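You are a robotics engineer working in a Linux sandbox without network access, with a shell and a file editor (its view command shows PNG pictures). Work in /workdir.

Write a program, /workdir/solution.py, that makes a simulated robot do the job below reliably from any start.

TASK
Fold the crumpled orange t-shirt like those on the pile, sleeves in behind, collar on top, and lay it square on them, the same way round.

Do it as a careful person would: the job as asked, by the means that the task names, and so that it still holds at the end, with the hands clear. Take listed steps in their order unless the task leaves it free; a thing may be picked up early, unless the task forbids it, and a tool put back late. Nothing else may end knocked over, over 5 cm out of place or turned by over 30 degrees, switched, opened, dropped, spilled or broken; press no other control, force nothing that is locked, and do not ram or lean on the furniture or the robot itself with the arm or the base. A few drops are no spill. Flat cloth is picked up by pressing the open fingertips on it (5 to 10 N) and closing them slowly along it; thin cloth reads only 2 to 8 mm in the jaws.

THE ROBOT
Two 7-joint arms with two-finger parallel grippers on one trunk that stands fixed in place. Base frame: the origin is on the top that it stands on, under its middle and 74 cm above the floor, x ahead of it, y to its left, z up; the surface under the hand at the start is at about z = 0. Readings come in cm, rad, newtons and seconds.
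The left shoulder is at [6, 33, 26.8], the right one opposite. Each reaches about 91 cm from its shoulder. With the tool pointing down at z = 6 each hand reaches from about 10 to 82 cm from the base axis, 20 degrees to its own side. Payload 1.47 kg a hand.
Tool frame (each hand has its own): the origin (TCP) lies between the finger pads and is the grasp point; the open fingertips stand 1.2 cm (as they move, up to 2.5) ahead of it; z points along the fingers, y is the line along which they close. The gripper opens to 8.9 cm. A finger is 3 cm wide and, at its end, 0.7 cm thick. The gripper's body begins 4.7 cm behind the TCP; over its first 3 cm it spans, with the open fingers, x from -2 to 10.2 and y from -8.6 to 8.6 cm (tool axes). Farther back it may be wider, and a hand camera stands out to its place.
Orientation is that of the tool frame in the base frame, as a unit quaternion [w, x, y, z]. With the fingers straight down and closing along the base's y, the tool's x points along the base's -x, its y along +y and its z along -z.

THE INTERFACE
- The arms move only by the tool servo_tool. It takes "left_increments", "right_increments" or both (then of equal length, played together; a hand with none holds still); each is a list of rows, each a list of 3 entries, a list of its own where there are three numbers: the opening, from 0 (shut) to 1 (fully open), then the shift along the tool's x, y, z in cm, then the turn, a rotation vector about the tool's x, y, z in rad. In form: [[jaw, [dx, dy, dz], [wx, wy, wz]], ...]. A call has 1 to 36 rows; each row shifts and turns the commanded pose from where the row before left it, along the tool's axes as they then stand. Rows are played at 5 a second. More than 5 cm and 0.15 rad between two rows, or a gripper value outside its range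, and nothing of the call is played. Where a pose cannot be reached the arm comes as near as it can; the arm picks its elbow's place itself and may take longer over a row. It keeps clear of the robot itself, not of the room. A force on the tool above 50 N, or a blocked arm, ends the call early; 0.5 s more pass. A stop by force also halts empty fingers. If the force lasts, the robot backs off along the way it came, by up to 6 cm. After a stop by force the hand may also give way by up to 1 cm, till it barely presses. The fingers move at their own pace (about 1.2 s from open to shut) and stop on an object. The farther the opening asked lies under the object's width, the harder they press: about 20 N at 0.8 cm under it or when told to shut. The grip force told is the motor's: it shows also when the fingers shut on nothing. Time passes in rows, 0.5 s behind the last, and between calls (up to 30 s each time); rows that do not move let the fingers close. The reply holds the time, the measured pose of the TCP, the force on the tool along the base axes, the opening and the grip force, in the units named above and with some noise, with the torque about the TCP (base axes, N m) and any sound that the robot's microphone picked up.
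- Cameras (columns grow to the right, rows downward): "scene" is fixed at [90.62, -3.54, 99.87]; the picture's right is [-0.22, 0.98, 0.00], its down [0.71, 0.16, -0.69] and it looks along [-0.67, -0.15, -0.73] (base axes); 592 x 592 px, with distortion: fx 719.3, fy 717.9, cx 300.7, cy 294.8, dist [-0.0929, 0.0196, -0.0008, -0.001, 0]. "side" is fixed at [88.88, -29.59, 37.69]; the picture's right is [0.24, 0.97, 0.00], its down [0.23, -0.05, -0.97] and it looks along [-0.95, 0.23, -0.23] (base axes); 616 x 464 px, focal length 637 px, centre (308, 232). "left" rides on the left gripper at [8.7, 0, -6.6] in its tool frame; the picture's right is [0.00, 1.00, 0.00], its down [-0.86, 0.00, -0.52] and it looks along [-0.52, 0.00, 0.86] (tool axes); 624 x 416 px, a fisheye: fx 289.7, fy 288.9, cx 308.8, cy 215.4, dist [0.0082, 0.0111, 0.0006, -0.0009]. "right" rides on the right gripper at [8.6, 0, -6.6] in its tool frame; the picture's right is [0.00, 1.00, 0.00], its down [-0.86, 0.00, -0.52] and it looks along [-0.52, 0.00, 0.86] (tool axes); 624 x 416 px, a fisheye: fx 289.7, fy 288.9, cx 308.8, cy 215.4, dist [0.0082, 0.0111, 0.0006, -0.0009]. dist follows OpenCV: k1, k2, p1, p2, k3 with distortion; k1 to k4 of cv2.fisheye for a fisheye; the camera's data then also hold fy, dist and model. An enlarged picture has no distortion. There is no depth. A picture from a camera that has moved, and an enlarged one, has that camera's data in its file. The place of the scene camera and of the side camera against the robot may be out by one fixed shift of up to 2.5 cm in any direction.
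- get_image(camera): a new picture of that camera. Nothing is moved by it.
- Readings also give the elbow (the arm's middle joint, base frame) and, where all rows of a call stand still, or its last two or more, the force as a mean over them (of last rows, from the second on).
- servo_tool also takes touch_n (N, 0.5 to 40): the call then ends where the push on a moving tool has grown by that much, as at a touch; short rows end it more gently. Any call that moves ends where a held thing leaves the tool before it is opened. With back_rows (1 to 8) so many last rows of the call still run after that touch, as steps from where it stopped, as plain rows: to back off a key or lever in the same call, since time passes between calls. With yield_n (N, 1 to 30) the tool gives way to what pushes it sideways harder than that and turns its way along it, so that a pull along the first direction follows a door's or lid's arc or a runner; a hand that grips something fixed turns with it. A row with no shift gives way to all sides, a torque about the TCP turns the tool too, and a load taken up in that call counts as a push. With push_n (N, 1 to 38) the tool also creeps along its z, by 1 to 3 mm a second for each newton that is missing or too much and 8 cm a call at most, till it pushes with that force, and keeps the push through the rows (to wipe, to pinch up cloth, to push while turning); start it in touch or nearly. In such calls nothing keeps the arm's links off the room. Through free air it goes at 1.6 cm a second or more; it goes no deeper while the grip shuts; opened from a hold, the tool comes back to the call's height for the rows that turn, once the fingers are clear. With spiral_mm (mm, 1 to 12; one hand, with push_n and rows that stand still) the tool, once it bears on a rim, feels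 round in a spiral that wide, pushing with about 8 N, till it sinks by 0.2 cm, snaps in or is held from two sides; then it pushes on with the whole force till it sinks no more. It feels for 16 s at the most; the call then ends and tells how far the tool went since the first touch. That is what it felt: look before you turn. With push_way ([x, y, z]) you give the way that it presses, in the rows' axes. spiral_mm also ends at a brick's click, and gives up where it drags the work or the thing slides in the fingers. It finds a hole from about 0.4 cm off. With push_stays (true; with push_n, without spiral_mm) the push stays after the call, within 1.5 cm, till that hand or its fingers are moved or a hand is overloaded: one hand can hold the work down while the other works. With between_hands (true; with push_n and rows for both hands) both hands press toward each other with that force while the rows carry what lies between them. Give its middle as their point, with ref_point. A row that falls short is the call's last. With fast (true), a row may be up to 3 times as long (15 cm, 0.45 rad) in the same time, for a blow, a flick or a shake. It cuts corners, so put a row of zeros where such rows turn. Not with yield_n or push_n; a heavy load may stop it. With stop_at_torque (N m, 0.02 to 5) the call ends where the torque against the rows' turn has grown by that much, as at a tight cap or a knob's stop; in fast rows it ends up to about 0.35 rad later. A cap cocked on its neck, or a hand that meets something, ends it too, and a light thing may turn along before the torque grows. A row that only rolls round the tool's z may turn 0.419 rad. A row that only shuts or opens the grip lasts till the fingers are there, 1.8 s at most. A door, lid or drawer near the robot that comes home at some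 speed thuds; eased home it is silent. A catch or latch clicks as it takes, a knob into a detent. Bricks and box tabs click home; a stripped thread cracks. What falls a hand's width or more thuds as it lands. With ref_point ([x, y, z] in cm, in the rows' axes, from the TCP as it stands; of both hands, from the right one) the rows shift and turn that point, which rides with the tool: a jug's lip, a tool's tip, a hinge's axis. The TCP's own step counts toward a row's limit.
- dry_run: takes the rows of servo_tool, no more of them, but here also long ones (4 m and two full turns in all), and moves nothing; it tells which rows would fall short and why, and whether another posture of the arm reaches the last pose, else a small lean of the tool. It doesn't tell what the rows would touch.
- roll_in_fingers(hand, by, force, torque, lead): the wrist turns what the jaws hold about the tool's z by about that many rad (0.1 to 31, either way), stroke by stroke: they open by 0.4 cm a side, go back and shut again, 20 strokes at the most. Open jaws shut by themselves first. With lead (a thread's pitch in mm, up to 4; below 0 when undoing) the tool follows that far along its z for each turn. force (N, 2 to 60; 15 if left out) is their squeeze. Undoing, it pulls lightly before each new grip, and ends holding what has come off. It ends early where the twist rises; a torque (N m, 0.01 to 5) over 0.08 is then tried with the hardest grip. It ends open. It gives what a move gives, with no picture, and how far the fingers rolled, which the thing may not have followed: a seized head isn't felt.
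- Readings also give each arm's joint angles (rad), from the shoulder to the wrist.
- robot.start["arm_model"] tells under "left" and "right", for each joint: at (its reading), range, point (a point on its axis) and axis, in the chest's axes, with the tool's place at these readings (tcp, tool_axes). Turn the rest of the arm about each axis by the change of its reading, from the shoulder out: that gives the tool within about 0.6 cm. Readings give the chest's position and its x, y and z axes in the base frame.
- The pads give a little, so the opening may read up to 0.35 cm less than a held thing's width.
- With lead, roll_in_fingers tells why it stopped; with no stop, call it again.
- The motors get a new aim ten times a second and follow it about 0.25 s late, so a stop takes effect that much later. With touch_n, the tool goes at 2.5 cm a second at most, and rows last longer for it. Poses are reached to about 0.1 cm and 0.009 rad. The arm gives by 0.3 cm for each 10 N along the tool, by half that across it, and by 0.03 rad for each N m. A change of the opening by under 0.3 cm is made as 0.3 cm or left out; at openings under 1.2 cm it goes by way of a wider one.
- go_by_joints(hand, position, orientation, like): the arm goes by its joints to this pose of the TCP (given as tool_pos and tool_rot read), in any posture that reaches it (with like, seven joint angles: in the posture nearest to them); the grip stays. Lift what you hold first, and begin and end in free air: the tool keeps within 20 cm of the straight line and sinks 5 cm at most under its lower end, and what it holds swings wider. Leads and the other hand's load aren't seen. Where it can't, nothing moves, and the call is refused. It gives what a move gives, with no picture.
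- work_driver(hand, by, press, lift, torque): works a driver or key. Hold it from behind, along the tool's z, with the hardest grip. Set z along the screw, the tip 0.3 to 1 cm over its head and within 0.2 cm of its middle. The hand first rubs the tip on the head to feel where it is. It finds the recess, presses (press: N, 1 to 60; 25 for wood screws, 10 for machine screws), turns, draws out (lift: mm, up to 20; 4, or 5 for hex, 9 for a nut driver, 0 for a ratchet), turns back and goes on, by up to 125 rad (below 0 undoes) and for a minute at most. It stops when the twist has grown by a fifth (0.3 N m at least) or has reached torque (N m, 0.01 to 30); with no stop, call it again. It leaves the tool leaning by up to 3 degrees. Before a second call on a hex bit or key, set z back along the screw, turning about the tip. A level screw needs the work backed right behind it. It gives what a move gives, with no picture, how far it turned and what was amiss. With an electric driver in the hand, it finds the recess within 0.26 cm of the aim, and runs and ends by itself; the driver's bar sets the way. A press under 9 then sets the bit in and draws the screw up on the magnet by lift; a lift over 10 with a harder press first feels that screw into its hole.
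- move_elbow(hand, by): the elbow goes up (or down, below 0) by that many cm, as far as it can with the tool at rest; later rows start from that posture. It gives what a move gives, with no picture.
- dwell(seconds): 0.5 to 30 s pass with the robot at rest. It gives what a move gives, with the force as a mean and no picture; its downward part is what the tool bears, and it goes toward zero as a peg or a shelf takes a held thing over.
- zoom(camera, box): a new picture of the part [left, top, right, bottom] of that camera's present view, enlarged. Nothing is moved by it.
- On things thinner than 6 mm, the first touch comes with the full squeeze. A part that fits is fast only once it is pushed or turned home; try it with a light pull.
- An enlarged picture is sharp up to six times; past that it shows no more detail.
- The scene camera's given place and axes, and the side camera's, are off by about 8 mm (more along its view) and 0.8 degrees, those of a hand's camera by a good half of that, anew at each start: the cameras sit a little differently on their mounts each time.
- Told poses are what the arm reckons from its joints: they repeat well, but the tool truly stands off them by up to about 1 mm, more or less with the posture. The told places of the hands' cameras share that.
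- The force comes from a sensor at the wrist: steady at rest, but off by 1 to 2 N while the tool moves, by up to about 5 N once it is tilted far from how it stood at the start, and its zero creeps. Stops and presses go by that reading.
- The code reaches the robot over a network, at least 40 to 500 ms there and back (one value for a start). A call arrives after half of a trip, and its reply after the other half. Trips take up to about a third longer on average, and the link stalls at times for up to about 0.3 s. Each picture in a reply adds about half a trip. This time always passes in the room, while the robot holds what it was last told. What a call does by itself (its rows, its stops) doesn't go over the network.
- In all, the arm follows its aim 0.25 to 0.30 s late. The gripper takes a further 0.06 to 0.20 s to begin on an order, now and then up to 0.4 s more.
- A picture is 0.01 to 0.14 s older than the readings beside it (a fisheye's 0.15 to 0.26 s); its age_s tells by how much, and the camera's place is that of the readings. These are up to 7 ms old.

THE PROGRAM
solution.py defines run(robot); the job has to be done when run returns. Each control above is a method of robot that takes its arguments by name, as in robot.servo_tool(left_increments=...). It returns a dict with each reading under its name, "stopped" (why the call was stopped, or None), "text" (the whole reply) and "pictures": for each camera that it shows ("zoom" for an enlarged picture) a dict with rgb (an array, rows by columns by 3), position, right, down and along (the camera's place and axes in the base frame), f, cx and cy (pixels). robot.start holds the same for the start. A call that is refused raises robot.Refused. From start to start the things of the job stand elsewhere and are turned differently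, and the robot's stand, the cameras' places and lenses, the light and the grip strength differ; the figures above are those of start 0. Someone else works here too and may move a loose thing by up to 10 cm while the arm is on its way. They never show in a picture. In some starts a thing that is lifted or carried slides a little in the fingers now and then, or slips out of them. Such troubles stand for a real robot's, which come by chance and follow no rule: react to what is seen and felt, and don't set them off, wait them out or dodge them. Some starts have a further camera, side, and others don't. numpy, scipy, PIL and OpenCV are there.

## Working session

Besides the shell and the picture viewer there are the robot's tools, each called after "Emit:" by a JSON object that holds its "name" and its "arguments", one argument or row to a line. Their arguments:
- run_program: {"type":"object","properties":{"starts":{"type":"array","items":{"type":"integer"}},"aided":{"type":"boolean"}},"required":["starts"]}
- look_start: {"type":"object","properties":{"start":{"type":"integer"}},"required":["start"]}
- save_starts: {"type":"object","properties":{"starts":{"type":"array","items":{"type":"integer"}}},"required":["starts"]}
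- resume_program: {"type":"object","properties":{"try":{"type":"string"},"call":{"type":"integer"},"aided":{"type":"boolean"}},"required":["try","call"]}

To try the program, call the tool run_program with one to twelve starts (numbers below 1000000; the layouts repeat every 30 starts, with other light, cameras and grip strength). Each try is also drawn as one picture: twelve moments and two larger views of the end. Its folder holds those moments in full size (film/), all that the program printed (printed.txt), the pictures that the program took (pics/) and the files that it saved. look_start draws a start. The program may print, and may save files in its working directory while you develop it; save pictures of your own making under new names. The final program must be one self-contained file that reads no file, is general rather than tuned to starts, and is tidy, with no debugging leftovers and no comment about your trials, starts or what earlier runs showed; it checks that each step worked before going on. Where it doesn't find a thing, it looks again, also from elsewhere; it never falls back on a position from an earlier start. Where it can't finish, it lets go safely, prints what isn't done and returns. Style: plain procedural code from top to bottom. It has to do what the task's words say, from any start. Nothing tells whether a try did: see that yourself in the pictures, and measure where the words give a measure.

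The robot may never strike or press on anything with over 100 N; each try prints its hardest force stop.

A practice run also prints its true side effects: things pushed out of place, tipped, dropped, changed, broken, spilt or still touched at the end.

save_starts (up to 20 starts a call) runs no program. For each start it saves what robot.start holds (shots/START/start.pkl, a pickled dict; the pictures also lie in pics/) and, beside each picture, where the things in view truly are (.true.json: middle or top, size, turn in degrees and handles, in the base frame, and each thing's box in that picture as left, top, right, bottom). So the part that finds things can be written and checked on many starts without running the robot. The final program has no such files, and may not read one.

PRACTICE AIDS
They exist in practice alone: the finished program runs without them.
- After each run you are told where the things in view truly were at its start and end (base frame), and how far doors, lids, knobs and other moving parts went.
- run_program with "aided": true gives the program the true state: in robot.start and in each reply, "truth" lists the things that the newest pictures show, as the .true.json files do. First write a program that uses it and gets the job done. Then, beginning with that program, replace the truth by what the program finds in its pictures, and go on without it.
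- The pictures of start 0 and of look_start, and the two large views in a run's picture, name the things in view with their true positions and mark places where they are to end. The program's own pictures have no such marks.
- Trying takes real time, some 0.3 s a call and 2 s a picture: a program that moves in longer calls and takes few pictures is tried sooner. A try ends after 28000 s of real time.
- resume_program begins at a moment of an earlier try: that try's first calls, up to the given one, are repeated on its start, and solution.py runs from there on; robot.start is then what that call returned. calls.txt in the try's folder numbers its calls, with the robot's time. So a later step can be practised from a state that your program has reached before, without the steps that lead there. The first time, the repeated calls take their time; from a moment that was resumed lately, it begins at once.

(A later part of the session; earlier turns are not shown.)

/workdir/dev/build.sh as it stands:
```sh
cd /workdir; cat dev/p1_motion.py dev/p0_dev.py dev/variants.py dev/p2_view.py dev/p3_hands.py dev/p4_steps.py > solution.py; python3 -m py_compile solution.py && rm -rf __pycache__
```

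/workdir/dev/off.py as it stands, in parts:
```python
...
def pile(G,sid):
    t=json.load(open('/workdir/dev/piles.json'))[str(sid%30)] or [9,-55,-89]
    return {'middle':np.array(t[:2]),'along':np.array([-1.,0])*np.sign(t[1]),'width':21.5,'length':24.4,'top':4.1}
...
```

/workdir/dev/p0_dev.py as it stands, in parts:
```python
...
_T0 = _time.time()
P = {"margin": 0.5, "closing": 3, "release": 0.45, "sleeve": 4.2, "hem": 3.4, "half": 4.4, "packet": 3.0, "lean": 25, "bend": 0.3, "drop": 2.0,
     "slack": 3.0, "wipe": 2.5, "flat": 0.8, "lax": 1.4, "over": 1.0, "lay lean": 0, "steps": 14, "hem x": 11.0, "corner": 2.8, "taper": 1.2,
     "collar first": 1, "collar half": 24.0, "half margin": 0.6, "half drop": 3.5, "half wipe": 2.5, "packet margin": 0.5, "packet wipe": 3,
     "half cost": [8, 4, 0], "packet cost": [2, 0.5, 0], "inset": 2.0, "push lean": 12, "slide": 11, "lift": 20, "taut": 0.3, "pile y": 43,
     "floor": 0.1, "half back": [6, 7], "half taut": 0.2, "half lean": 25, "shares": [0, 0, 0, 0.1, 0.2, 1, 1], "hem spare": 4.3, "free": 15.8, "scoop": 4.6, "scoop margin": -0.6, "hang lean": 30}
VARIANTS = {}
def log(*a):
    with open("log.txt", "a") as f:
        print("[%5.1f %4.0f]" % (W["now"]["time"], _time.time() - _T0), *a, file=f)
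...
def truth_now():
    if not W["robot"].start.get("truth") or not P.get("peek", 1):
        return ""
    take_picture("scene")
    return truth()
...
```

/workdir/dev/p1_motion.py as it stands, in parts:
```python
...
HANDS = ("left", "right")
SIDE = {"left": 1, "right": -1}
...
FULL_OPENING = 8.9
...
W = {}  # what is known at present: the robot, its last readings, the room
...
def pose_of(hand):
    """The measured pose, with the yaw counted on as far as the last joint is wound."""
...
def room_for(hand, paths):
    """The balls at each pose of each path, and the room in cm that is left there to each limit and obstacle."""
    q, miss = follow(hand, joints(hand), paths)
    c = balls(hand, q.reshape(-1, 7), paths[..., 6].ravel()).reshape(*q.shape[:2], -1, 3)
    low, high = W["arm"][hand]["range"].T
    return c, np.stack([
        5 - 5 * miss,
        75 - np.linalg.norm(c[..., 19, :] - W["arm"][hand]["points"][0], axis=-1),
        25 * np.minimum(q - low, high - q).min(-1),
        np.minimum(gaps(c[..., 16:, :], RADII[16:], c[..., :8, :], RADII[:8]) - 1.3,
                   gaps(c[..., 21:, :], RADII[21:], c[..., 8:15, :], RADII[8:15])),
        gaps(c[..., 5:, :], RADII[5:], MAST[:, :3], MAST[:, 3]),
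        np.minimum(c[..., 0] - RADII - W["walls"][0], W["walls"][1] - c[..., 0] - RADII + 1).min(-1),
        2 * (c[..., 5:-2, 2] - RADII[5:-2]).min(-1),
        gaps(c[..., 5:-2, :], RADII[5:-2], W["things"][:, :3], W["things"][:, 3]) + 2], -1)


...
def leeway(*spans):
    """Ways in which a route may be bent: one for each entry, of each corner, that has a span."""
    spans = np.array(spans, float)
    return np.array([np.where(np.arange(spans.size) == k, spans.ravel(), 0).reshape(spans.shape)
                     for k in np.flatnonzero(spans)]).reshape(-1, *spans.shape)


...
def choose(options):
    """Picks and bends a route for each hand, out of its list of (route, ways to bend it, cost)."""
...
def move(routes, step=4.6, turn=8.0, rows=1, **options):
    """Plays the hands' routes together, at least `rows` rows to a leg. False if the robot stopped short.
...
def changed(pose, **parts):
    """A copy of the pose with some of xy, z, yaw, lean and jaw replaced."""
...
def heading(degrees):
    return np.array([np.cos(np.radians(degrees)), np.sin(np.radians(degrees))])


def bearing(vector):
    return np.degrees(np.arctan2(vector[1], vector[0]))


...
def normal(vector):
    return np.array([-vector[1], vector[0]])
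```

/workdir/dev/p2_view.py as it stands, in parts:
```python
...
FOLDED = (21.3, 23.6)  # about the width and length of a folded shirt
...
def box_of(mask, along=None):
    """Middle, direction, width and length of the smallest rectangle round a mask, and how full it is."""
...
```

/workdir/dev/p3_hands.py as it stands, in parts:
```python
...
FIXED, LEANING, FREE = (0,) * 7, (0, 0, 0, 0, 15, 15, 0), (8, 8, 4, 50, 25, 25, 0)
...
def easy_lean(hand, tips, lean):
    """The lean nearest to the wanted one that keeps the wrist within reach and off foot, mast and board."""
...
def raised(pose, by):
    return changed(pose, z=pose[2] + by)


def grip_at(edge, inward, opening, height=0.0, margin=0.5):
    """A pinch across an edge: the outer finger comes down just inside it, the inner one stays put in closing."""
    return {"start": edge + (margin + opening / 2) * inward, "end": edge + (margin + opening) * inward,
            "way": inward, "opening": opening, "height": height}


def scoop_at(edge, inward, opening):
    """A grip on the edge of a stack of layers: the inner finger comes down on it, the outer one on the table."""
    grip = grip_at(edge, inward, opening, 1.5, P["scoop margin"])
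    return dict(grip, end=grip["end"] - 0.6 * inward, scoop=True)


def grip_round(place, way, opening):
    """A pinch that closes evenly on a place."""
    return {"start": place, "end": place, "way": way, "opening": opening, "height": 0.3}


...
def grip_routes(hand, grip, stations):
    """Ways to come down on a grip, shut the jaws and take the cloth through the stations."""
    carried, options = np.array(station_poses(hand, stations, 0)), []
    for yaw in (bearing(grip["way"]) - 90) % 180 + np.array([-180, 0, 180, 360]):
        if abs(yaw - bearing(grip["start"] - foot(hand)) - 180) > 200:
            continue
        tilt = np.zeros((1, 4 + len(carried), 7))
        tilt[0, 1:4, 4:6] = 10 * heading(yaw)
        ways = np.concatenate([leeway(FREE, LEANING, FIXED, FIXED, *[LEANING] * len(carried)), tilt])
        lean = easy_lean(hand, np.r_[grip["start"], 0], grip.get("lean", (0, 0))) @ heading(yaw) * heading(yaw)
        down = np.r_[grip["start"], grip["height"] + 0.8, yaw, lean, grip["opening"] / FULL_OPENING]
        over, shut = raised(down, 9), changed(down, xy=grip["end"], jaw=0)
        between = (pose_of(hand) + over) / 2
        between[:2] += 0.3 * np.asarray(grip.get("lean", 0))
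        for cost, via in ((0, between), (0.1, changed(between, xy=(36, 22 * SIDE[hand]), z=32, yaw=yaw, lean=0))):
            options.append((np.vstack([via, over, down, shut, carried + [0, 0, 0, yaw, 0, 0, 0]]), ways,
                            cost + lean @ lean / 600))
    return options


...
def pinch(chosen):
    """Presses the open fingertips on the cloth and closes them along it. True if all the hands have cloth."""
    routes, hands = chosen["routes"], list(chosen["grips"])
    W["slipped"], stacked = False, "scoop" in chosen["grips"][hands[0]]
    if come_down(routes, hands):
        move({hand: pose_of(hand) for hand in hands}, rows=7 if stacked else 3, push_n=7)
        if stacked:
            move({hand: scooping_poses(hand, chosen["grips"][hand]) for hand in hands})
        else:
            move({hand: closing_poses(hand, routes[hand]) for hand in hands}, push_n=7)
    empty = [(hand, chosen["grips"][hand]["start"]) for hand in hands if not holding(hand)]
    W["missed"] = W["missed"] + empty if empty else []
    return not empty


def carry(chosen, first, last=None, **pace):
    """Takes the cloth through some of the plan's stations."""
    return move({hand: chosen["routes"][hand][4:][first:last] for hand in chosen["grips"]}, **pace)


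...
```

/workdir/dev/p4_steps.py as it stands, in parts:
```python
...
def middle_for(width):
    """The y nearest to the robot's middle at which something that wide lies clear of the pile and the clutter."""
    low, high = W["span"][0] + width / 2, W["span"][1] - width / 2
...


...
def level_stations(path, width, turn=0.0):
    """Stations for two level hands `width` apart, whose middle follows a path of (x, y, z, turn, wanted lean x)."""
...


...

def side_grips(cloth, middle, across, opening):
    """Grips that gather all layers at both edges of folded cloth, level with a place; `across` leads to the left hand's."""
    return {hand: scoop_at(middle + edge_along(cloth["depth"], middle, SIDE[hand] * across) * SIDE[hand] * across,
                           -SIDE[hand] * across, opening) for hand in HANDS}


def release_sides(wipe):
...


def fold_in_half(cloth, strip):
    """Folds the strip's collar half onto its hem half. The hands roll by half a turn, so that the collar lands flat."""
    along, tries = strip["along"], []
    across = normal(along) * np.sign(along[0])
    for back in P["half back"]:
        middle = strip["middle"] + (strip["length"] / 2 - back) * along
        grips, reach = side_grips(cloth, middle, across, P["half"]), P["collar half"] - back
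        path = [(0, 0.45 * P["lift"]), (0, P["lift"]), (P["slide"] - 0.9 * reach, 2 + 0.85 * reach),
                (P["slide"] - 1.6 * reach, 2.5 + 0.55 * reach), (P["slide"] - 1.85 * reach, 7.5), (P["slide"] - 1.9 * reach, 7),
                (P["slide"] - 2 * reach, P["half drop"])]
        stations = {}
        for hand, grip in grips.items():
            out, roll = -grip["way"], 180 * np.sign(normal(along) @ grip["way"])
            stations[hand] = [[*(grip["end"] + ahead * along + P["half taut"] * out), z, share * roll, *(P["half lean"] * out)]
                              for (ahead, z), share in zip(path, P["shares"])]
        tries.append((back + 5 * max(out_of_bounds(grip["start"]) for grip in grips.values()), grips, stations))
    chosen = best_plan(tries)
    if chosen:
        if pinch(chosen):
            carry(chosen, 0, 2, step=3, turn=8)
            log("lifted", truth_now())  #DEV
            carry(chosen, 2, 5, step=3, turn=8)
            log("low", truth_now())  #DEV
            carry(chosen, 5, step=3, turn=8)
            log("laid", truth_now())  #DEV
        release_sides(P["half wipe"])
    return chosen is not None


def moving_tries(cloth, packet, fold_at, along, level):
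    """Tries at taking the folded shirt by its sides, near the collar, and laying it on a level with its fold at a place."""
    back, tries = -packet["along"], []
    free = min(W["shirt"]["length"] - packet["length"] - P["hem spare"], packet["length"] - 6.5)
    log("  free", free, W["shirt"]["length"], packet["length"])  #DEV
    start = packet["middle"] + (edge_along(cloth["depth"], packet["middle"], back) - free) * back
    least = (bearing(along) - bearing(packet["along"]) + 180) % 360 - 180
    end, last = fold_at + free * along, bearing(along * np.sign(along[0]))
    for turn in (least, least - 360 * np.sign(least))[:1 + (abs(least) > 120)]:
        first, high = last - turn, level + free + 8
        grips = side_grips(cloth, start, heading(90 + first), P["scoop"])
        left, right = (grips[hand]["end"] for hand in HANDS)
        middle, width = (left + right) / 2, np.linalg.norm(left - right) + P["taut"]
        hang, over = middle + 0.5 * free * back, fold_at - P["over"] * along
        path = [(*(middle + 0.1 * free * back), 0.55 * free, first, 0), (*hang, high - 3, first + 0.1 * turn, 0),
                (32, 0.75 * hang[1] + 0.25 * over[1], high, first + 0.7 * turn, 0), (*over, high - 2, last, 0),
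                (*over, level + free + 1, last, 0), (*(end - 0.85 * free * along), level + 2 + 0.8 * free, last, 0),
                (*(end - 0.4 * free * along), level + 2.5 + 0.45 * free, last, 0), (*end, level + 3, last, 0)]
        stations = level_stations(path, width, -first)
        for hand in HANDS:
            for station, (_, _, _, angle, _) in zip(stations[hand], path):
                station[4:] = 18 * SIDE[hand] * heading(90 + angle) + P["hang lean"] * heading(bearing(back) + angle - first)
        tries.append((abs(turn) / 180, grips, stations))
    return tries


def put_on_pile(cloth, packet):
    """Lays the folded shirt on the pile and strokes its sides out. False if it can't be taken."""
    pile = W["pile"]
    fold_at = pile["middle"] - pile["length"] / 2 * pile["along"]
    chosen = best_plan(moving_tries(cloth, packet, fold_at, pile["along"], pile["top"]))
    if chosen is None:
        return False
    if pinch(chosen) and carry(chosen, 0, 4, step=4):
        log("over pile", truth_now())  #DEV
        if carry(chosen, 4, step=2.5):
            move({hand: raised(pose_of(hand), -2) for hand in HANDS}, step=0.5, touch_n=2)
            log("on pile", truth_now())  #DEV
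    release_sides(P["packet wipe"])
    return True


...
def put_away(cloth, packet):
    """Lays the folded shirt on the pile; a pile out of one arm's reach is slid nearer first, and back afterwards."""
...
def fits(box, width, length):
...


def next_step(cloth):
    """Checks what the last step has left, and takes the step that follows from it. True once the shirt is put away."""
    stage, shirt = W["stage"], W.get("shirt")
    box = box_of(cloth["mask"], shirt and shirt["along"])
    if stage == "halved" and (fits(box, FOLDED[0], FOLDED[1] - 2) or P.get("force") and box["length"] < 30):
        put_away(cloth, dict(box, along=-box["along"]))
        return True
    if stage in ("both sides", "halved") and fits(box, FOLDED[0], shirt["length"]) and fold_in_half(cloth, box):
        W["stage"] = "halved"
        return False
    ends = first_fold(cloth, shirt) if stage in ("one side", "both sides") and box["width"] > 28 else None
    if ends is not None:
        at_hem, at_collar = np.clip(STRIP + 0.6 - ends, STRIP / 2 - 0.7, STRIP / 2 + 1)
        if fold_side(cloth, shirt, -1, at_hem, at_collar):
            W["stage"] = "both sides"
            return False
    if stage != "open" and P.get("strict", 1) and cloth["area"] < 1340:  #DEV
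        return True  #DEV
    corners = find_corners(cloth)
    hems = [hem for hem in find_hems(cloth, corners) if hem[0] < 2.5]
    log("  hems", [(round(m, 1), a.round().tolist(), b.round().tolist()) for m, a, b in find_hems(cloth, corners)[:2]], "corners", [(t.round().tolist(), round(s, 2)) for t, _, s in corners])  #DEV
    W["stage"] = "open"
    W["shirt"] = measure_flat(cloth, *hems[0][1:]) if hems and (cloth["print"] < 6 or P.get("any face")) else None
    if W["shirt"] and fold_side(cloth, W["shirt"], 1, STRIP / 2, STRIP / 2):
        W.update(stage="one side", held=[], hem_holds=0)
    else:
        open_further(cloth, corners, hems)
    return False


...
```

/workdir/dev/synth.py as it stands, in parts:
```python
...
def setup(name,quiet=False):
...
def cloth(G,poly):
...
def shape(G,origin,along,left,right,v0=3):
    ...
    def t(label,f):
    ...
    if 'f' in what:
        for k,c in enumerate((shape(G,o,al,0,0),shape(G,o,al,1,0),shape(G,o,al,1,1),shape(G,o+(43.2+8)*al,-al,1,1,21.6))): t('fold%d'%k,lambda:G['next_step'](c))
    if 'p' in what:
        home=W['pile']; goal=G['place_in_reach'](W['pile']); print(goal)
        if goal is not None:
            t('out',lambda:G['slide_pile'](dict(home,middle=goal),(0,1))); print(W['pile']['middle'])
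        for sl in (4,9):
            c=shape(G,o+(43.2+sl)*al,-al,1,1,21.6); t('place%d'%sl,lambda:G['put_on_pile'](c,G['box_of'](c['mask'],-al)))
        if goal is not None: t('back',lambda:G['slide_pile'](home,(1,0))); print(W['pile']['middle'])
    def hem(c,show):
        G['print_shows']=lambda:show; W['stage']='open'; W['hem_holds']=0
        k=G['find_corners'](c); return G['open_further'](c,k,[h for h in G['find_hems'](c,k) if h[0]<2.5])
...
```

```bash
cd /workdir; python3 - <<'E'
import re
def sub(f,a,b,n=1):
    s=open(f).read(); assert a in s,(f,a); open(f,'w').write(s.replace(a,b) if n==0 else s.replace(a,b,n))
h='dev/p3_hands.py'; p='dev/p4_steps.py'; d='dev/p0_dev.py'
sub(h,'''def scoop_at(edge, inward, opening):
    """A grip on the edge of a stack of layers: the inner finger comes down on it, the outer one on the table."""
    grip = grip_at(edge, inward, opening, 1.5, P["scoop margin"])
    return dict(grip, end=grip["end"] - 0.6 * inward, scoop=True)''','''def scoop_at(edge, inward, opening, height):
    """A grip on the edge of a stack of layers: the inner finger comes down on it, the outer one on the table."""
    grip = grip_at(edge, inward, opening, height, P["scoop margin"])
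    return dict(grip, end=grip["end"] - 0.6 * inward, tilt=-min(10 + 15 * height, 24) * inward)''')
sub(h,'''        lean = easy_lean(hand, np.r_[grip["start"], 0], grip.get("lean", (0, 0))) @ heading(yaw) * heading(yaw)
        down = np.r_[grip["start"], grip["height"] + 0.8, yaw, lean, grip["opening"] / FULL_OPENING]
        over, shut = raised(down, 9), changed(down, xy=grip["end"], jaw=0)
        between = (pose_of(hand) + over) / 2
        between[:2] += 0.3 * np.asarray(grip.get("lean", 0))
''','''        lean = easy_lean(hand, np.r_[grip["start"], 0], grip["tilt"]) @ heading(yaw) * heading(yaw)
        down = np.r_[grip["start"], grip["height"] + 0.8, yaw, lean, grip["opening"] / FULL_OPENING]
        over, shut = raised(down, 9), changed(down, xy=grip["end"], lean=lean + grip["tilt"], jaw=0)
        between = (pose_of(hand) + over) / 2
''')
sub(h,'''"way": inward, "opening": opening, "height": height}''','''"way": inward, "opening": opening, "height": height, "tilt": np.zeros(2)}''')
sub(h,'''"opening": opening, "height": 0.3}''','''"opening": opening, "height": 0.3, "tilt": np.zeros(2)}''')
sub(h,'''"scoop" in chosen["grips"][hands[0]]''','''chosen["grips"][hands[0]]["tilt"].any()''')
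sub(p,'''def side_grips(cloth, middle, across, opening):''','''def side_grips(cloth, middle, across, opening, height):''')
sub(p,'''-SIDE[hand] * across, opening) for hand in HANDS}''','''-SIDE[hand] * across, opening, height) for hand in HANDS}''')
sub(p,'''heading(90 + first), P["scoop"])''','''heading(90 + first), P["scoop"], 1.3)''')
s=open(p).read()
a=s.index('        grips, reach = side_grips(cloth, middle, across, P["half"])'); b=s.index('        tries.append((back + 5')
s=s[:a]+'''        grips, lift = side_grips(cloth, middle, across, P["half"], 0.3), P["collar half"] - back
        path = [(0, 0.45 * lift), (0, lift), (-0.4 * lift, lift), (-0.95 * lift, 0.5 * lift + 1.5), (-1.3 * lift, 6),
                (-1.3 * lift - P["pull"], P["half drop"])]
        stations = {}
        for hand, grip in grips.items():
            out, roll = -grip["way"], 180 * np.sign(normal(along) @ grip["way"])
            stations[hand] = [[*(grip["end"] + ahead * along + P["half taut"] * out), z, share * roll, *(P["half lean"] * out)]
                              for (ahead, z), share in zip(path, P["shares"])]
'''+s[b:]
s=s.replace('''            carry(chosen, 2, 5, step=3, turn=8)
            log("low", truth_now())  #DEV
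            carry(chosen, 5, step=3, turn=8)
''','''            carry(chosen, 2, step=3, turn=8)
''')
s=s.replace('''def moving_tries(''','''def turn_packet(packet, turn):
    """Turns the folded shirt on the table, and slides it to the middle, under the open fingertips of both hands."""
    goal, options = np.array([min(33, W["end"] - 21), middle_for(36)]), {hand: [] for hand in HANDS}
    shares = np.linspace(0, 1, 5)
    for hand in HANDS:
        first = 90 * SIDE[hand] - turn / 2
        tilts = np.zeros((len(shares), 8, 7))
        for k, share in enumerate(shares):
            tilts[k, 2 + k, 4:6] = 10 * heading(first + share * turn)
        for yaw in first % 180 + np.array([-180, 0, 180, 360]):
            sweep = [np.r_[(1 - share) * packet["middle"] + share * goal + P["turn r"] * heading(first + share * turn), 3,
                           yaw + share * turn, 12 * heading(first + share * turn), 0.9] for share in shares]
            route = [changed((pose_of(hand) + sweep[0]) / 2, z=28), raised(sweep[0], 9), *sweep, raised(sweep[-1], 9)]
            ways = np.concatenate([leeway(FREE, LEANING, *[FIXED] * len(shares), LEANING), tilts])
            options[hand].append((route, ways, abs(yaw - pose_of(hand)[3]) / 400))
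    chosen = choose(options)
    log("  plan turn %.1f" % chosen["room"], chosen["explain"])  #DEV
    routes = chosen["routes"]
    if chosen["room"] < 0.3 or not move({hand: routes[hand][:2] for hand in HANDS}, step=9, turn=16, fast=True):
        return False
    move({hand: routes[hand][2] for hand in HANDS}, step=4)
    move({hand: pose_of(hand) for hand in HANDS}, rows=6, push_n=P["turn n"])
    move({hand: [changed(pose, z=pose_of(hand)[2] + P["turn up"]) for pose in routes[hand][2:7]] for hand in HANDS}, step=2, turn=6)
    move({hand: routes[hand][7] for hand in HANDS})
    return True


def moving_tries(''')
s=s.replace('''    if stage == "halved" and (fits(box, FOLDED[0], FOLDED[1] - 2) or P.get("force") and box["length"] < 30):
        put_away(cloth, dict(box, along=-box["along"]))
        return True
''','''    if stage == "halved" and (fits(box, FOLDED[0] + 1, FOLDED[1]) or P.get("force") and box["length"] < 30):
        turn = (bearing(W["pile"]["along"]) - bearing(box["along"]) + P.get("extra", 0) + 180) % 360 - 180
        if abs(turn) > 35:
            turn = turn / np.ceil(abs(turn) / 110)
            if turn_packet(box, turn):
                shirt["along"] = heading(bearing(box["along"]) + turn)
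                return False
        if P.get("extra"): return True  #DEV
        put_away(cloth, box)
        return True
''')
s=s.replace('''    if stage in ("both sides", "halved") and fits(box, FOLDED[0], shirt["length"]) and fold_in_half(cloth, box):
        W["stage"] = "halved"
        return False
''','''    if stage in ("both sides", "halved") and fits(box, FOLDED[0], shirt["length"] + 1):
        strip = box_of(cloth["mask"], W["toward collar"]) if stage == "halved" else box
        if fold_in_half(cloth, strip):
            W.update({"stage": "halved", "toward collar": strip["along"]})
            shirt["along"] = -strip["along"]
            return False
''')
s=s.replace('''    if pinch(chosen) and carry(chosen, 0, 4, step=4):
        log("over pile", truth_now())  #DEV
        if carry(chosen, 4, step=2.5):
            move({hand: raised(pose_of(hand), -2) for hand in HANDS}, step=0.5, touch_n=2)
            log("on pile", truth_now())  #DEV
    release_sides(P["packet wipe"])
    return True
''','''    held = pinch(chosen)
    laid = held and carry(chosen, 0, 4, step=4) and carry(chosen, 4, step=2.5)
    if laid:
        move({hand: raised(pose_of(hand), -2) for hand in HANDS}, step=0.5, touch_n=2)
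        log("on pile", truth_now())  #DEV
    elif held:
        move({hand: chosen["routes"][hand][5:2:-1] for hand in HANDS}, step=3)
    release_sides(P["packet wipe"])
    return laid
''')
open(p,'w').write(s)
sub(d,'"shares": [0, 0, 0, 0.1, 0.2, 1, 1]','"shares": [0.1, 0.4, 0.55, 0.8, 1, 1], "pull": 2.5, "turn r": 8, "turn n": 2, "turn up": 0.1')
sub(d,'"collar half": 24.0','"collar half": 24.3')
sub(d,'"half": 4.4','"half": 4.2')
sub('dev/synth.py',"""        for sl in (4,9):
            c=shape(G,o+(43.2+sl)*al,-al,1,1,21.6); t('place%d'%sl,lambda:G['put_on_pile'](c,G['box_of'](c['mask'],-al)))""","""        if goal is not None:
            for m,a,tu in (((26,-2),180,90),((26,-2),180,-90),((33,-2),270,90),((33,-2),90,-90)):
                t('turn%d'%tu,lambda:G['turn_packet']({'middle':np.array(m,float)},tu))
            for a in (0,15,-15):
                w=G['heading'](a); c=shape(G,np.array([33,0])-33.4*w,w,1,1,21.6); t('place%d'%a,lambda:G['put_on_pile'](c,G['box_of'](c['mask'],w)))
        for sl in (6,10) if goal is None else ():
            c=shape(G,o+(43.2+sl)*al,-al,1,1,21.6); t('place%d'%sl,lambda:G['put_on_pile'](c,G['box_of'](c['mask'],-al)))""")
sub('dev/synth.py',"shape(G,o,al,1,1),shape(G,o+(43.2+8)*al,-al,1,1,21.6))","shape(G,o,al,1,1))")
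E
sh dev/build.sh; time python3 dev/synth.py fp A32 A42 B53 B63 2>&1 | cut -c1-170
```

```text
A32 (np.float64(-45.0), np.float64(20.5))
        hems [(np.float64(0.5), [9.0, -18.0], [12.0, 15.0]), (np.float64(3.5), [40.0, -28.0], [9.0, -18.0])] corners [([12.0, 15.0], np.float64(0.28)), ([9.0, -18.0], np.
        flat? area 1477 length 41.9 sleeves [24.4 24.3] left [16.6 16.5 16.7 16.6 16.5 16.7 16.6 16.6 16.7 18.1 16.6] right [16.6 16.7 16.5 16.6 16.7 16.5 16.6 16.7 16.5 
        plan ['left', 'right'] room 2.9 cost 0.3 it1 bend 0.3  tilts [0, 0]
        plan release 2.5 it1 bend 0.7 
   fold0 False one side cpu 0.5 sim 16.1 miss 0.0
        first fold [10.  10.9] [10.1, 10.1, 10.2, 10.1, 10.3, 10.2, 10.4, 10.3, 10.5, 10.4, 10.6, 10.5, 10.6, 10.7, 10.6, 10.8, 10.7] [16.7, 16.7, 16.5, 16.6, 16.7, 16.5,
        plan ['right', 'left'] room 2.8 cost 0.4 it1 bend 0.3  tilts [0, 1]
        plan release 2.5 it0 bend 0.0 
   fold1 False both sides cpu 0.4 sim 15.5 miss 0.0
        plan ['left', 'right'] room 2.9 cost 6.3 it0 bend 0.0  tilts [0, 0]
        plan release 2.7 it1 bend 1.2 
   fold2 False halved cpu 0.5 sim 21.0 miss 0.0
None
        plan ['left', 'right'] room 2.7 cost 1.0 it1 bend 0.3  tilts [5, 10]
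        plan release 5.0 it0 bend 0.0 
   place6 True halved cpu 0.6 sim 24.9 miss 0.0
        plan ['left', 'right'] room 3.6 cost 0.3 it0 bend 0.0  tilts [0, 9]
        plan release 5.0 it0 bend 0.0 
   place10 True halved cpu 0.5 sim 24.7 miss 0.0
A42 (np.float64(-45.0), np.float64(30.5))
        hems [(np.float64(0.5), [11.0, 16.0], [11.0, -16.0]), (np.float64(3.3), [42.0, -24.0], [11.0, -16.0])] corners [([42.0, 24.0], np.float64(0.29)), ([11.0, -16.0], 
        flat? area 1480 length 42.1 sleeves [24.4 24.1] left [16.6 16.7 16.7 16.7 16.7 16.7 16.7 16.7 16.7 17.9 16.7] right [16.7 16.7 16.7 16.7 16.7 16.7 16.7 16.6 16.6 
        plan ['left', 'right'] room 2.9 cost 0.2 it1 bend 0.3  tilts [0, 0]
        plan release 2.6 it0 bend 0.0 
   fold0 False one side cpu 0.4 sim 15.9 miss 0.0
        first fold [10.1 10.8] [10.2, 10.2, 10.2, 10.2, 10.4, 10.4, 10.4, 10.4, 10.4, 10.5, 10.5, 10.5, 10.5, 10.5, 10.7, 10.7, 10.7, 10.7] [16.7, 16.7, 16.7, 16.7, 16.7,
        plan ['right', 'left'] room 2.9 cost 0.2 it1 bend 0.3  tilts [0, 0]
        plan release 2.6 it0 bend 0.0 
   fold1 False both sides cpu 0.5 sim 17.1 miss 0.0
        plan ['left', 'right'] room 2.9 cost 6.3 it1 bend 0.4  tilts [0, 0]
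        plan release 2.7 it1 bend 0.1 
   fold2 False halved cpu 0.5 sim 20.8 miss 0.0
None
        plan ['left', 'right'] room 2.7 cost 1.1 it1 bend 0.4  tilts [10, 10]
        plan release 5.0 it0 bend 0.0 
   place6 True halved cpu 0.7 sim 24.9 miss 0.0
        plan ['left', 'right'] room 2.6 cost 0.9 it0 bend 0.0  tilts [4, 5]
        plan release 5.0 it0 bend 0.0 
   place10 True halved cpu 0.6 sim 25.3 miss 0.0
B53 (np.float64(-45.0), np.float64(22.45))
        hems [(np.float64(0.5), [11.0, 15.0], [10.0, -17.0]), (np.float64(3.4), [41.0, -27.0], [10.0, -17.0])] corners [([10.0, -17.0], np.float64(0.28)), ([41.0, -27.0],
        flat? area 1472 length 42.1 sleeves [24.4 24.2] left [16.5 16.6 16.7 16.5 16.7 16.5 16.6 16.5 16.6 17.8 16.5] right [16.7 16.6 16.5 16.6 16.5 16.6 16.5 16.6 16.6 
        plan ['left', 'right'] room 2.5 cost 1.1 it2 bend 0.7  tilts [0, 0]
        plan release 0.4 it1 bend 1.9 Rself 2.2@4 = 0.4@0
   fold0 False one side cpu 0.8 sim 16.5 miss 0.0
        first fold [10.1 10.7] [10.2, 10.1, 10.2, 10.3, 10.1, 10.3, 10.4, 10.2, 10.3, 10.4, 10.6, 10.4, 10.5, 10.6, 10.5, 10.6, 10.7, 10.6] [16.7, 16.6, 16.5, 16.6, 16.5,
        plan ['right', 'left'] room 2.9 cost 0.2 it1 bend 0.3  tilts [0, 0]
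        plan release 2.5 it0 bend 0.0 
   fold1 False both sides cpu 0.5 sim 16.9 miss 0.0
        plan ['left', 'right'] room -0.4 cost 13.3 it1 bend 1.8 Lwalls -0.4@3 Rself 2.0@9 Rwalls -0.1@2 tilts [17, 12]
        plan ['left', 'right'] room 2.5 cost 9.3 it4 bend 9.4  tilts [28, 22]
        plan release -9.1 it0 bend 0.0 Rjoints -9.1@1
        back -29.4 it0 bend 0.0 Ljoints -11.9@2 Lself 1.1@2 Lwalls -2.5@2 Rjoints -29.4@2 Rself -4.9@2
   fold2 False halved cpu 2.6 sim 24.4 miss 0.3
[ 28.7 -43. ]
        plan slide 2.2 it6 bend 3.6  [-12. -59.   0.   0. -12.   0.   1.]
        plan slide 4.6 it0 bend 0.0  [ 29. -72.   0.  90.  -0. -12.   1.]
   out None halved cpu 1.0 sim 33.5 miss 1.2
[ 28.7 -43. ]
        plan turn 2.9 it2 bend 2.0 
   turn90 True halved cpu 0.5 sim 16.8 miss 0.0
        plan turn 2.7 it1 bend 0.8 
   turn-90 True halved cpu 0.4 sim 16.8 miss 0.0
        plan turn 2.9 it1 bend 0.7 
   turn90 True halved cpu 0.6 sim 16.8 miss 0.0
        plan turn 2.9 it1 bend 0.6 
   turn-90 True halved cpu 0.4 sim 16.8 miss 0.0
        plan ['left', 'right'] room -8.4 cost 22.8 it0 bend 0.0 Lreach 0.9@3 Lmast -4.9@7 Rreach 0.9@3 Rself -0.2@4 = -8.4@11 tilts [0, 0]
   place0 False halved cpu 0.9 sim 1.3 miss 0.0
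        plan ['left', 'right'] room -117.3 cost 240.8 it0 bend 0.0 Lreach -117.3@11 Ljoints -0.1@8 Lmast -5.6@9 Ltable -7.0@11 = -7.2@11 tilts [0, 0]
   place15 False halved cpu 0.5 sim 1.3 miss 0.0
        plan ['left', 'right'] room -5.1 cost 18.2 it4 bend 16.9 Lmast -5.1@7 Rreach -3.4@3 Rjoints -0.6@9 Rself -0.3@4 = -3.5@9 tilts [1, 1]
   place-15 False halved cpu 2.4 sim 1.3 miss 0.0
        plan slide 2.5 it2 bend 2.1  [ 29. -28.   0. 270.   0.  15.   1.]
        plan slide 2.3 it4 bend 8.2  [ 45. -59.   0.   0.   1.  -0.   1.]
   back None halved cpu 0.8 sim 33.9 miss 0.0
[  4.3 -57.1]
B63 (np.float64(-45.0), np.float64(21.2))
        hems [(np.float64(0.5), [15.0, 15.0], [13.0, -17.0]), (np.float64(3.3), [44.0, -28.0], [13.0, -17.0])] corners [([13.0, -17.0], np.float64(0.28)), ([15.0, 15.0], 
        flat? area 1474 length 42.1 sleeves [24.3 24.4] left [16.4 16.5 16.4 16.6 16.5 16.6 16.5 16.6 16.5 17.8 16.5] right [16.5 16.4 16.5 16.6 16.5 16.6 16.4 16.5 16.4 
        plan ['left', 'right'] room 2.5 cost 1.0 it0 bend 0.0  tilts [0, 0]
        plan release 2.3 it2 bend 2.3 
   fold0 False one side cpu 0.5 sim 15.9 miss 0.0
        first fold [ 9.9 10.9] [9.9, 10.0, 10.2, 10.0, 10.2, 10.1, 10.2, 10.4, 10.3, 10.4, 10.3, 10.5, 10.6, 10.5, 10.7, 10.6, 10.7, 10.9] [16.6, 16.4, 16.5, 16.6, 16.5, 
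        plan ['right', 'left'] room 3.9 cost 0.0 it0 bend 0.0  tilts [0, 0]
        plan release 3.8 it0 bend 0.0 
   fold1 False both sides cpu 0.4 sim 16.9 miss 0.0
        plan ['left', 'right'] room 3.0 cost 6.2 it1 bend 0.2  tilts [0, 0]
        plan release 2.7 it1 bend 0.1 
   fold2 False halved cpu 0.6 sim 20.8 miss 0.0
[ 31. -43.]
        plan slide 2.6 it1 bend 1.7  [ -2. -59.   0. 180. -11.   0.   1.]
        plan slide 5.0 it0 bend 0.0  [ 31. -72.   0.  90.  -0. -12.   1.]
   out None halved cpu 0.5 sim 29.9 miss 0.0
[ 31. -43.]
        plan turn 2.9 it2 bend 2.0 
   turn90 True halved cpu 0.5 sim 16.8 miss 0.0
        plan turn 2.9 it1 bend 0.7 
   turn-90 True halved cpu 0.4 sim 16.6 miss 0.0
        plan turn 2.9 it1 bend 0.7 
   turn90 True halved cpu 0.7 sim 16.8 miss 0.0
        plan turn 2.9 it1 bend 0.6 
   turn-90 True halved cpu 0.4 sim 16.8 miss 0.0
        plan ['left', 'right'] room -0.1 cost 8.3 it5 bend 20.0 Lmast -0.1@9 Rreach 1.4@3 Rself 1.7@4 = 0.1@8 tilts [7, 0]
   place0 False halved cpu 2.0 sim 1.3 miss 0.0
        plan ['left', 'right'] room -119.0 cost 244.2 it0 bend 0.0 Lreach -119.0@7 Ljoints 0.5@7 Lmast -3.7@7 = -7.2@8 tilts [0, 0]
   place15 False halved cpu 0.5 sim 1.3 miss 0.0
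        plan ['left', 'right'] room -5.1 cost 17.9 it4 bend 15.3 Lreach 0.4@3 Lmast -5.1@7 Rreach -4.3@3 Rjoints 2.2@10 Rself -0.7@4 = -4.6@8 tilts [5, 1]
   place-15 False halved cpu 1.7 sim 1.3 miss 0.0
        plan slide 3.9 it0 bend 0.0  [ 31. -28.   0. 270.   0.  12.   1.]
        plan slide 4.2 it0 bend 0.0  [ 47. -59.   0. 180.  12.  -0.   1.]
   back None halved cpu 0.4 sim 28.1 miss 0.0
[ 14.3 -57.1]
real	0m27.151s
user	0m28.959s
sys	0m0.373s
```

```bash
cd /workdir; python3 - <<'E'
def sub(f,a,b,n=1):
    s=open(f).read(); assert a in s,(f,a); open(f,'w').write(s.replace(a,b,n))
p='dev/p4_steps.py'
sub(p,'''            for station, (_, _, _, angle, _) in zip(stations[hand], path):
                station[4:] = 18 * SIDE[hand] * heading(90 + angle) + P["hang lean"] * heading(bearing(back) + angle - first)
''','''            for station, (_, _, _, angle, _), lean in zip(stations[hand], path, leans):
                station[4:] = 18 * SIDE[hand] * heading(90 + angle) + lean * heading(angle)
''')
sub(p,'''        stations = level_stations(path, width, -first)
''','''        stations = level_stations(path, width, -first)
        leans = [P["hang lean"]] * 8 if along[0] < 0 else [0, 0, 10, 20, 20, 10, -5, -P["far lean"]]
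''')
sub('dev/p0_dev.py','"pull": 2.5','"pull": 2.5, "far lean": 22')
E
sh dev/build.sh; cat > /tmp/k.py <<'E'
import sys; sys.path.insert(0,'/workdir/dev')
import synth,numpy as np
for name,xs in (('B53',(28.7,31)),('B63',(33,36,38.5))):
  G,W,r=synth.setup(name,True); W['shirt']={'length':42.1}
  for x in xs:
    for y in (-34,-37,-40,-43):
        G['note_things'](dict(W['pile'],middle=np.array([x,y],float)),W['clutter'])
        w=G['heading'](0); c=synth.shape(G,np.array([33,0])-33.4*w,w,1,1,21.6); pile=W['pile']
        t=G['moving_tries'](c,G['box_of'](c['mask'],w),pile['middle']-11.8*pile['along'],pile['along'],4.1)
        ch=G['plan'](t[0][1],t[0][2]); print(name,x,y,'room %.1f'%ch['room'],ch['explain'],[ch['routes'][h][-1,4:6].round().tolist() for h in G['HANDS']])
E
python3 /tmp/k.py
```

```text
B53 28.7 -34 room 2.5 it1 bend 0.1  [[-22.0, 18.0], [-17.0, -23.0]]
B53 28.7 -37 room 2.5 it1 bend 0.1  [[-22.0, 18.0], [-22.0, -23.0]]
B53 28.7 -40 room 2.5 it1 bend 0.0  [[-22.0, 18.0], [-22.0, -18.0]]
B53 28.7 -43 room 2.4 it1 bend 0.0  [[-21.0, 18.0], [-22.0, -18.0]]
B53 31 -34 room 2.5 it1 bend 0.0  [[-22.0, 18.0], [-22.0, -23.0]]
B53 31 -37 room 2.5 it1 bend 0.0  [[-22.0, 18.0], [-22.0, -18.0]]
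B53 31 -40 room 2.5 it1 bend 0.0  [[-22.0, 18.0], [-22.0, -18.0]]
B53 31 -43 room 2.5 it1 bend 0.0  [[-22.0, 18.0], [-22.0, -18.0]]
B63 33 -34 room 2.9 it2 bend 0.1  [[-22.0, 18.0], [-22.0, -18.0]]
B63 33 -37 room 2.9 it2 bend 0.1  [[-22.0, 18.0], [-22.0, -18.0]]
B63 33 -40 room 2.9 it2 bend 0.1  [[-22.0, 18.0], [-22.0, -18.0]]
B63 33 -43 room 2.6 it2 bend 0.2  [[-18.0, 17.0], [-22.0, -18.0]]
B63 36 -34 room 2.9 it2 bend 0.1  [[-22.0, 18.0], [-22.0, -18.0]]
B63 36 -37 room 2.9 it2 bend 0.1  [[-22.0, 18.0], [-22.0, -18.0]]
B63 36 -40 room 2.9 it2 bend 0.1  [[-22.0, 18.0], [-22.0, -18.0]]
B63 36 -43 room 2.9 it2 bend 0.1  [[-22.0, 18.0], [-22.0, -18.0]]
B63 38.5 -34 room 2.9 it2 bend 0.1  [[-22.0, 18.0], [-22.0, -18.0]]
B63 38.5 -37 room 2.9 it2 bend 0.1  [[-22.0, 18.0], [-22.0, -18.0]]
B63 38.5 -40 room 2.9 it2 bend 0.1  [[-22.0, 18.0], [-22.0, -18.0]]
B63 38.5 -43 room 2.9 it2 bend 0.1  [[-22.0, 18.0], [-22.0, -18.0]]
```

```bash
cd /workdir; python3 - <<'E'
def sub(f,a,b,n=1):
    s=open(f).read(); assert a in s,(f,a); open(f,'w').write(s.replace(a,b,n))
p='dev/p4_steps.py'
sub(p,'[0, 0, 10, 20, 20, 10, -5, -P["far lean"]]','[0, 0, 10, 20, 18, 5, -12, -P["far lean"]]')
sub('dev/p0_dev.py','"far lean": 22','"far lean": 27')
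sub('dev/p0_dev.py','"pile y": 43','"pile y": 42')
sub('dev/p1_motion.py','''        25 * np.minimum(q - low, high - q).min(-1),
''','''        np.minimum(25 * np.minimum(q - low, high - q).min(-1), 0.5 + 7 * np.abs(q[..., 5])),
''')
E
sh dev/build.sh; time python3 dev/synth.py fprt 2>&1 | grep -v "hems\|flat?\|first fold" | awk '{ if ($0 ~ /plan/) { if ($0 ~ /@/) print } else print }' | cut -c1-150
```

```text
A32 (np.float64(-45.0), np.float64(20.5))
        plan release 1.2 it5 bend 8.0 Rjoints 1.2@5 Rself 1.4@2
   fold0 False one side cpu 0.9 sim 17.5 miss 0.0
        plan release 1.8 it4 bend 4.4 Ljoints 1.8@4
   fold1 False both sides cpu 0.6 sim 17.1 miss 0.2
   fold2 False halved cpu 0.4 sim 21.0 miss 0.0
None
   place6 True halved cpu 0.6 sim 24.9 miss 0.0
   place10 True halved cpu 0.5 sim 24.7 miss 0.0
   relay None open cpu 0.8 sim 22.2 miss 0.0
   T None open cpu 0.6 sim 25.0 miss 0.0
        plan on -22.1 it1 bend 2.2 Rjoints -22.1@2 Rself 1.8@4 Rmast 1.5@3 Rwalls -5.2@4
   turn None open cpu 0.9 sim 28.2 miss 0.0
   repick None open cpu 0.6 sim 22.4 miss 0.0
   turn None open cpu 1.5 sim 27.4 miss 0.0
        plan ['left', 'right'] room 0.4 cost 5.2 it0 bend 0.0 Lwalls 0.4@1 tilts [0, 0]
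        plan ['left', 'right'] room 1.6 cost 4.2 it1 bend 2.0 Lwalls 1.6@1 tilts [0, 0]
   repick None open cpu 2.4 sim 27.0 miss 0.0
A42 (np.float64(-45.0), np.float64(30.5))
        plan ['left', 'right'] room 2.1 cost 1.8 it2 bend 0.9 Rmast 2.1@7 tilts [0, 0]
   fold0 False one side cpu 0.9 sim 15.7 miss 0.0
        plan ['right', 'left'] room 1.4 cost 3.6 it2 bend 3.7 Ljoints 1.6@7 Lmast 1.4@7 tilts [0, 0]
   fold1 False both sides cpu 1.7 sim 16.9 miss 0.0
   fold2 False halved cpu 0.5 sim 20.6 miss 0.0
None
   place6 True halved cpu 0.5 sim 25.1 miss 0.0
   place10 True halved cpu 0.5 sim 25.3 miss 0.0
   relay None open cpu 0.8 sim 22.4 miss 0.0
   T None open cpu 0.6 sim 25.0 miss 0.0
        plan on -25.4 it0 bend 0.0 Rjoints -25.4@2 Rself 0.6@4 Rwalls -1.3@4
   turn None open cpu 0.8 sim 28.2 miss 0.0
   repick None open cpu 0.7 sim 22.8 miss 0.0
   turn None open cpu 1.4 sim 27.6 miss 0.0
   repick None open cpu 0.8 sim 24.8 miss 0.0
B53 (np.float64(-45.0), np.float64(22.45))
        plan release 2.1 it1 bend 0.5 Lmast 2.1@0
   fold0 False one side cpu 1.2 sim 17.5 miss 2.5
        back -11.6 it0 bend 0.0 Ljoints -11.6@2 Lself 1.5@2 Lwalls -2.6@2
   fold1 False both sides cpu 1.2 sim 16.5 miss 0.4
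        plan ['left', 'right'] room 1.1 cost 12.4 it6 bend 23.5 Lreach 1.1@1 Rjoints 1.3@3 Rwalls 1.9@0 = 2.0@1 tilts [32, 26]
        plan ['left', 'right'] room 0.4 cost 12.8 it1 bend 3.6 Ljoints 2.0@3 Lwalls 0.4@3 Rjoints 0.9@3 Rself 2.1@9 Rwalls 0.4@2 tilts [17, 10]
        plan release -5.1 it1 bend 1.8 Ljoints -5.1@0
   fold2 False halved cpu 3.1 sim 21.8 miss 0.1
[ 28.7 -42. ]
   out None halved cpu 0.9 sim 33.9 miss 0.0
[ 28.7 -42. ]
   turn90 True halved cpu 0.5 sim 16.6 miss 0.0
   turn-90 True halved cpu 0.4 sim 16.8 miss 0.0
   turn90 True halved cpu 0.6 sim 17.0 miss 0.0
   turn-90 True halved cpu 0.4 sim 16.8 miss 0.0
        plan release 2.1 it0 bend 0.0 = 2.1@0
   place0 True halved cpu 3.3 sim 24.9 miss 0.0
        plan ['left', 'right'] room -0.3 cost 9.0 it8 bend 21.9 Lreach 2.1@4 Ljoints -0.3@3 Lwalls 1.3@2 = 0.5@1 tilts [35, 1]
   place15 False halved cpu 3.3 sim 1.3 miss 0.0
   place-15 True halved cpu 1.2 sim 25.1 miss 0.0
   back None halved cpu 0.8 sim 33.9 miss 0.0
[  4.3 -57.1]
   relay None open cpu 0.8 sim 25.2 miss 0.0
        plan ['left', 'right'] room 0.2 cost 11.7 it1 bend 2.4 Lwalls 0.2@2 Rwalls 0.2@2 tilts [0, 0]
        plan ['left', 'right'] room 1.8 cost 9.8 it1 bend 2.1 Lwalls 1.8@2 Rwalls 1.8@2 tilts [12, 13]
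        plan ['left', 'right'] room 1.9 cost 11.9 it7 bend 15.6 Ljoints 1.9@4 Rwalls 2.0@2 tilts [31, 8]
   T None open cpu 4.8 sim 26.4 miss 0.0
        plan ['left', 'right'] room 0.2 cost 11.7 it1 bend 2.4 Lwalls 0.2@2 Rwalls 0.2@2 tilts [0, 0]
        plan ['left', 'right'] room 1.4 cost 10.8 it2 bend 4.3 Ljoints 2.2@1 Lwalls 1.4@2 Rwalls 1.7@2 tilts [14, 11]
        plan ['left', 'right'] room 2.1 cost 11.3 it5 bend 15.0 Ljoints 2.2@1 Lwalls 2.1@2 Rjoints 2.2@3 tilts [29, 10]
        plan on -28.2 it0 bend 0.0 Rjoints -28.2@2 Rself 0.1@4 Rmast -5.2@2
   turn None open cpu 4.8 sim 30.8 miss 0.0
   repick None open cpu 0.9 sim 22.4 miss 0.0
        plan on 1.5 it6 bend 13.3 Lwalls 2.0@4 Rmast 1.5@2 = 1.6@3
        plan on 0.9 it8 bend 29.5 Ljoints 1.1@2 Lmast 0.9@2
        plan release 1.8 it0 bend 0.0 Lwalls 2.0@4 = 1.8@4
   turn None open cpu 1.9 sim 30.0 miss 0.3
   repick None open cpu 0.7 sim 22.2 miss 0.0
B58 (np.float64(-40.5), np.float64(26.2))
        plan release 1.4 it1 bend 0.7 Rjoints 1.4@5 Rself 1.8@4
   fold0 False one side cpu 0.7 sim 16.7 miss 0.0
        back -11.6 it0 bend 0.0 Ljoints -11.6@2 Lself 1.4@2 Lwalls 2.0@2
   fold1 False both sides cpu 1.0 sim 18.1 miss 0.3
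        plan ['left', 'right'] room 1.8 cost 8.7 it1 bend 1.7 Ljoints 1.9@3 Lwalls 2.0@4 Rjoints 1.9@3 Rself 1.8@9 Rwalls 2.0@4 tilts [8, 7]
   fold2 False halved cpu 1.2 sim 20.4 miss 0.0
[ 31. -42.]
   out None halved cpu 0.9 sim 32.7 miss 0.0
[ 31. -42.]
   turn90 True halved cpu 0.5 sim 17.0 miss 0.0
   turn-90 True halved cpu 0.4 sim 16.8 miss 0.0
   turn90 True halved cpu 0.4 sim 14.2 miss 0.0
   turn-90 True halved cpu 0.4 sim 16.8 miss 0.0
   place0 True halved cpu 0.7 sim 24.3 miss 0.0
   place15 True halved cpu 0.8 sim 24.9 miss 0.0
   place-15 True halved cpu 1.0 sim 24.3 miss 0.0
   back None halved cpu 0.6 sim 32.7 miss 0.0
[  9.3 -52.1]
   relay None open cpu 0.7 sim 21.4 miss 0.0
   T None open cpu 0.7 sim 24.8 miss 0.0
        plan on -34.7 it0 bend 0.0 Ljoints -34.7@3 Rwalls -0.2@2 = -1.3@3
        plan on -27.9 it0 bend 0.0 Lwalls -0.2@2 Rjoints -27.9@2
   turn None open cpu 0.9 sim 24.8 miss 0.0
Traceback (most recent call last):
  File "/workdir/dev/synth.py", line 53, in <module>
    t('turn',lambda:hem(c0,True)); a,b=W['turned']
                                   ^^^
TypeError: cannot unpack non-iterable NoneType object
real	1m3.849s
user	1m7.523s
sys	0m0.432s
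```

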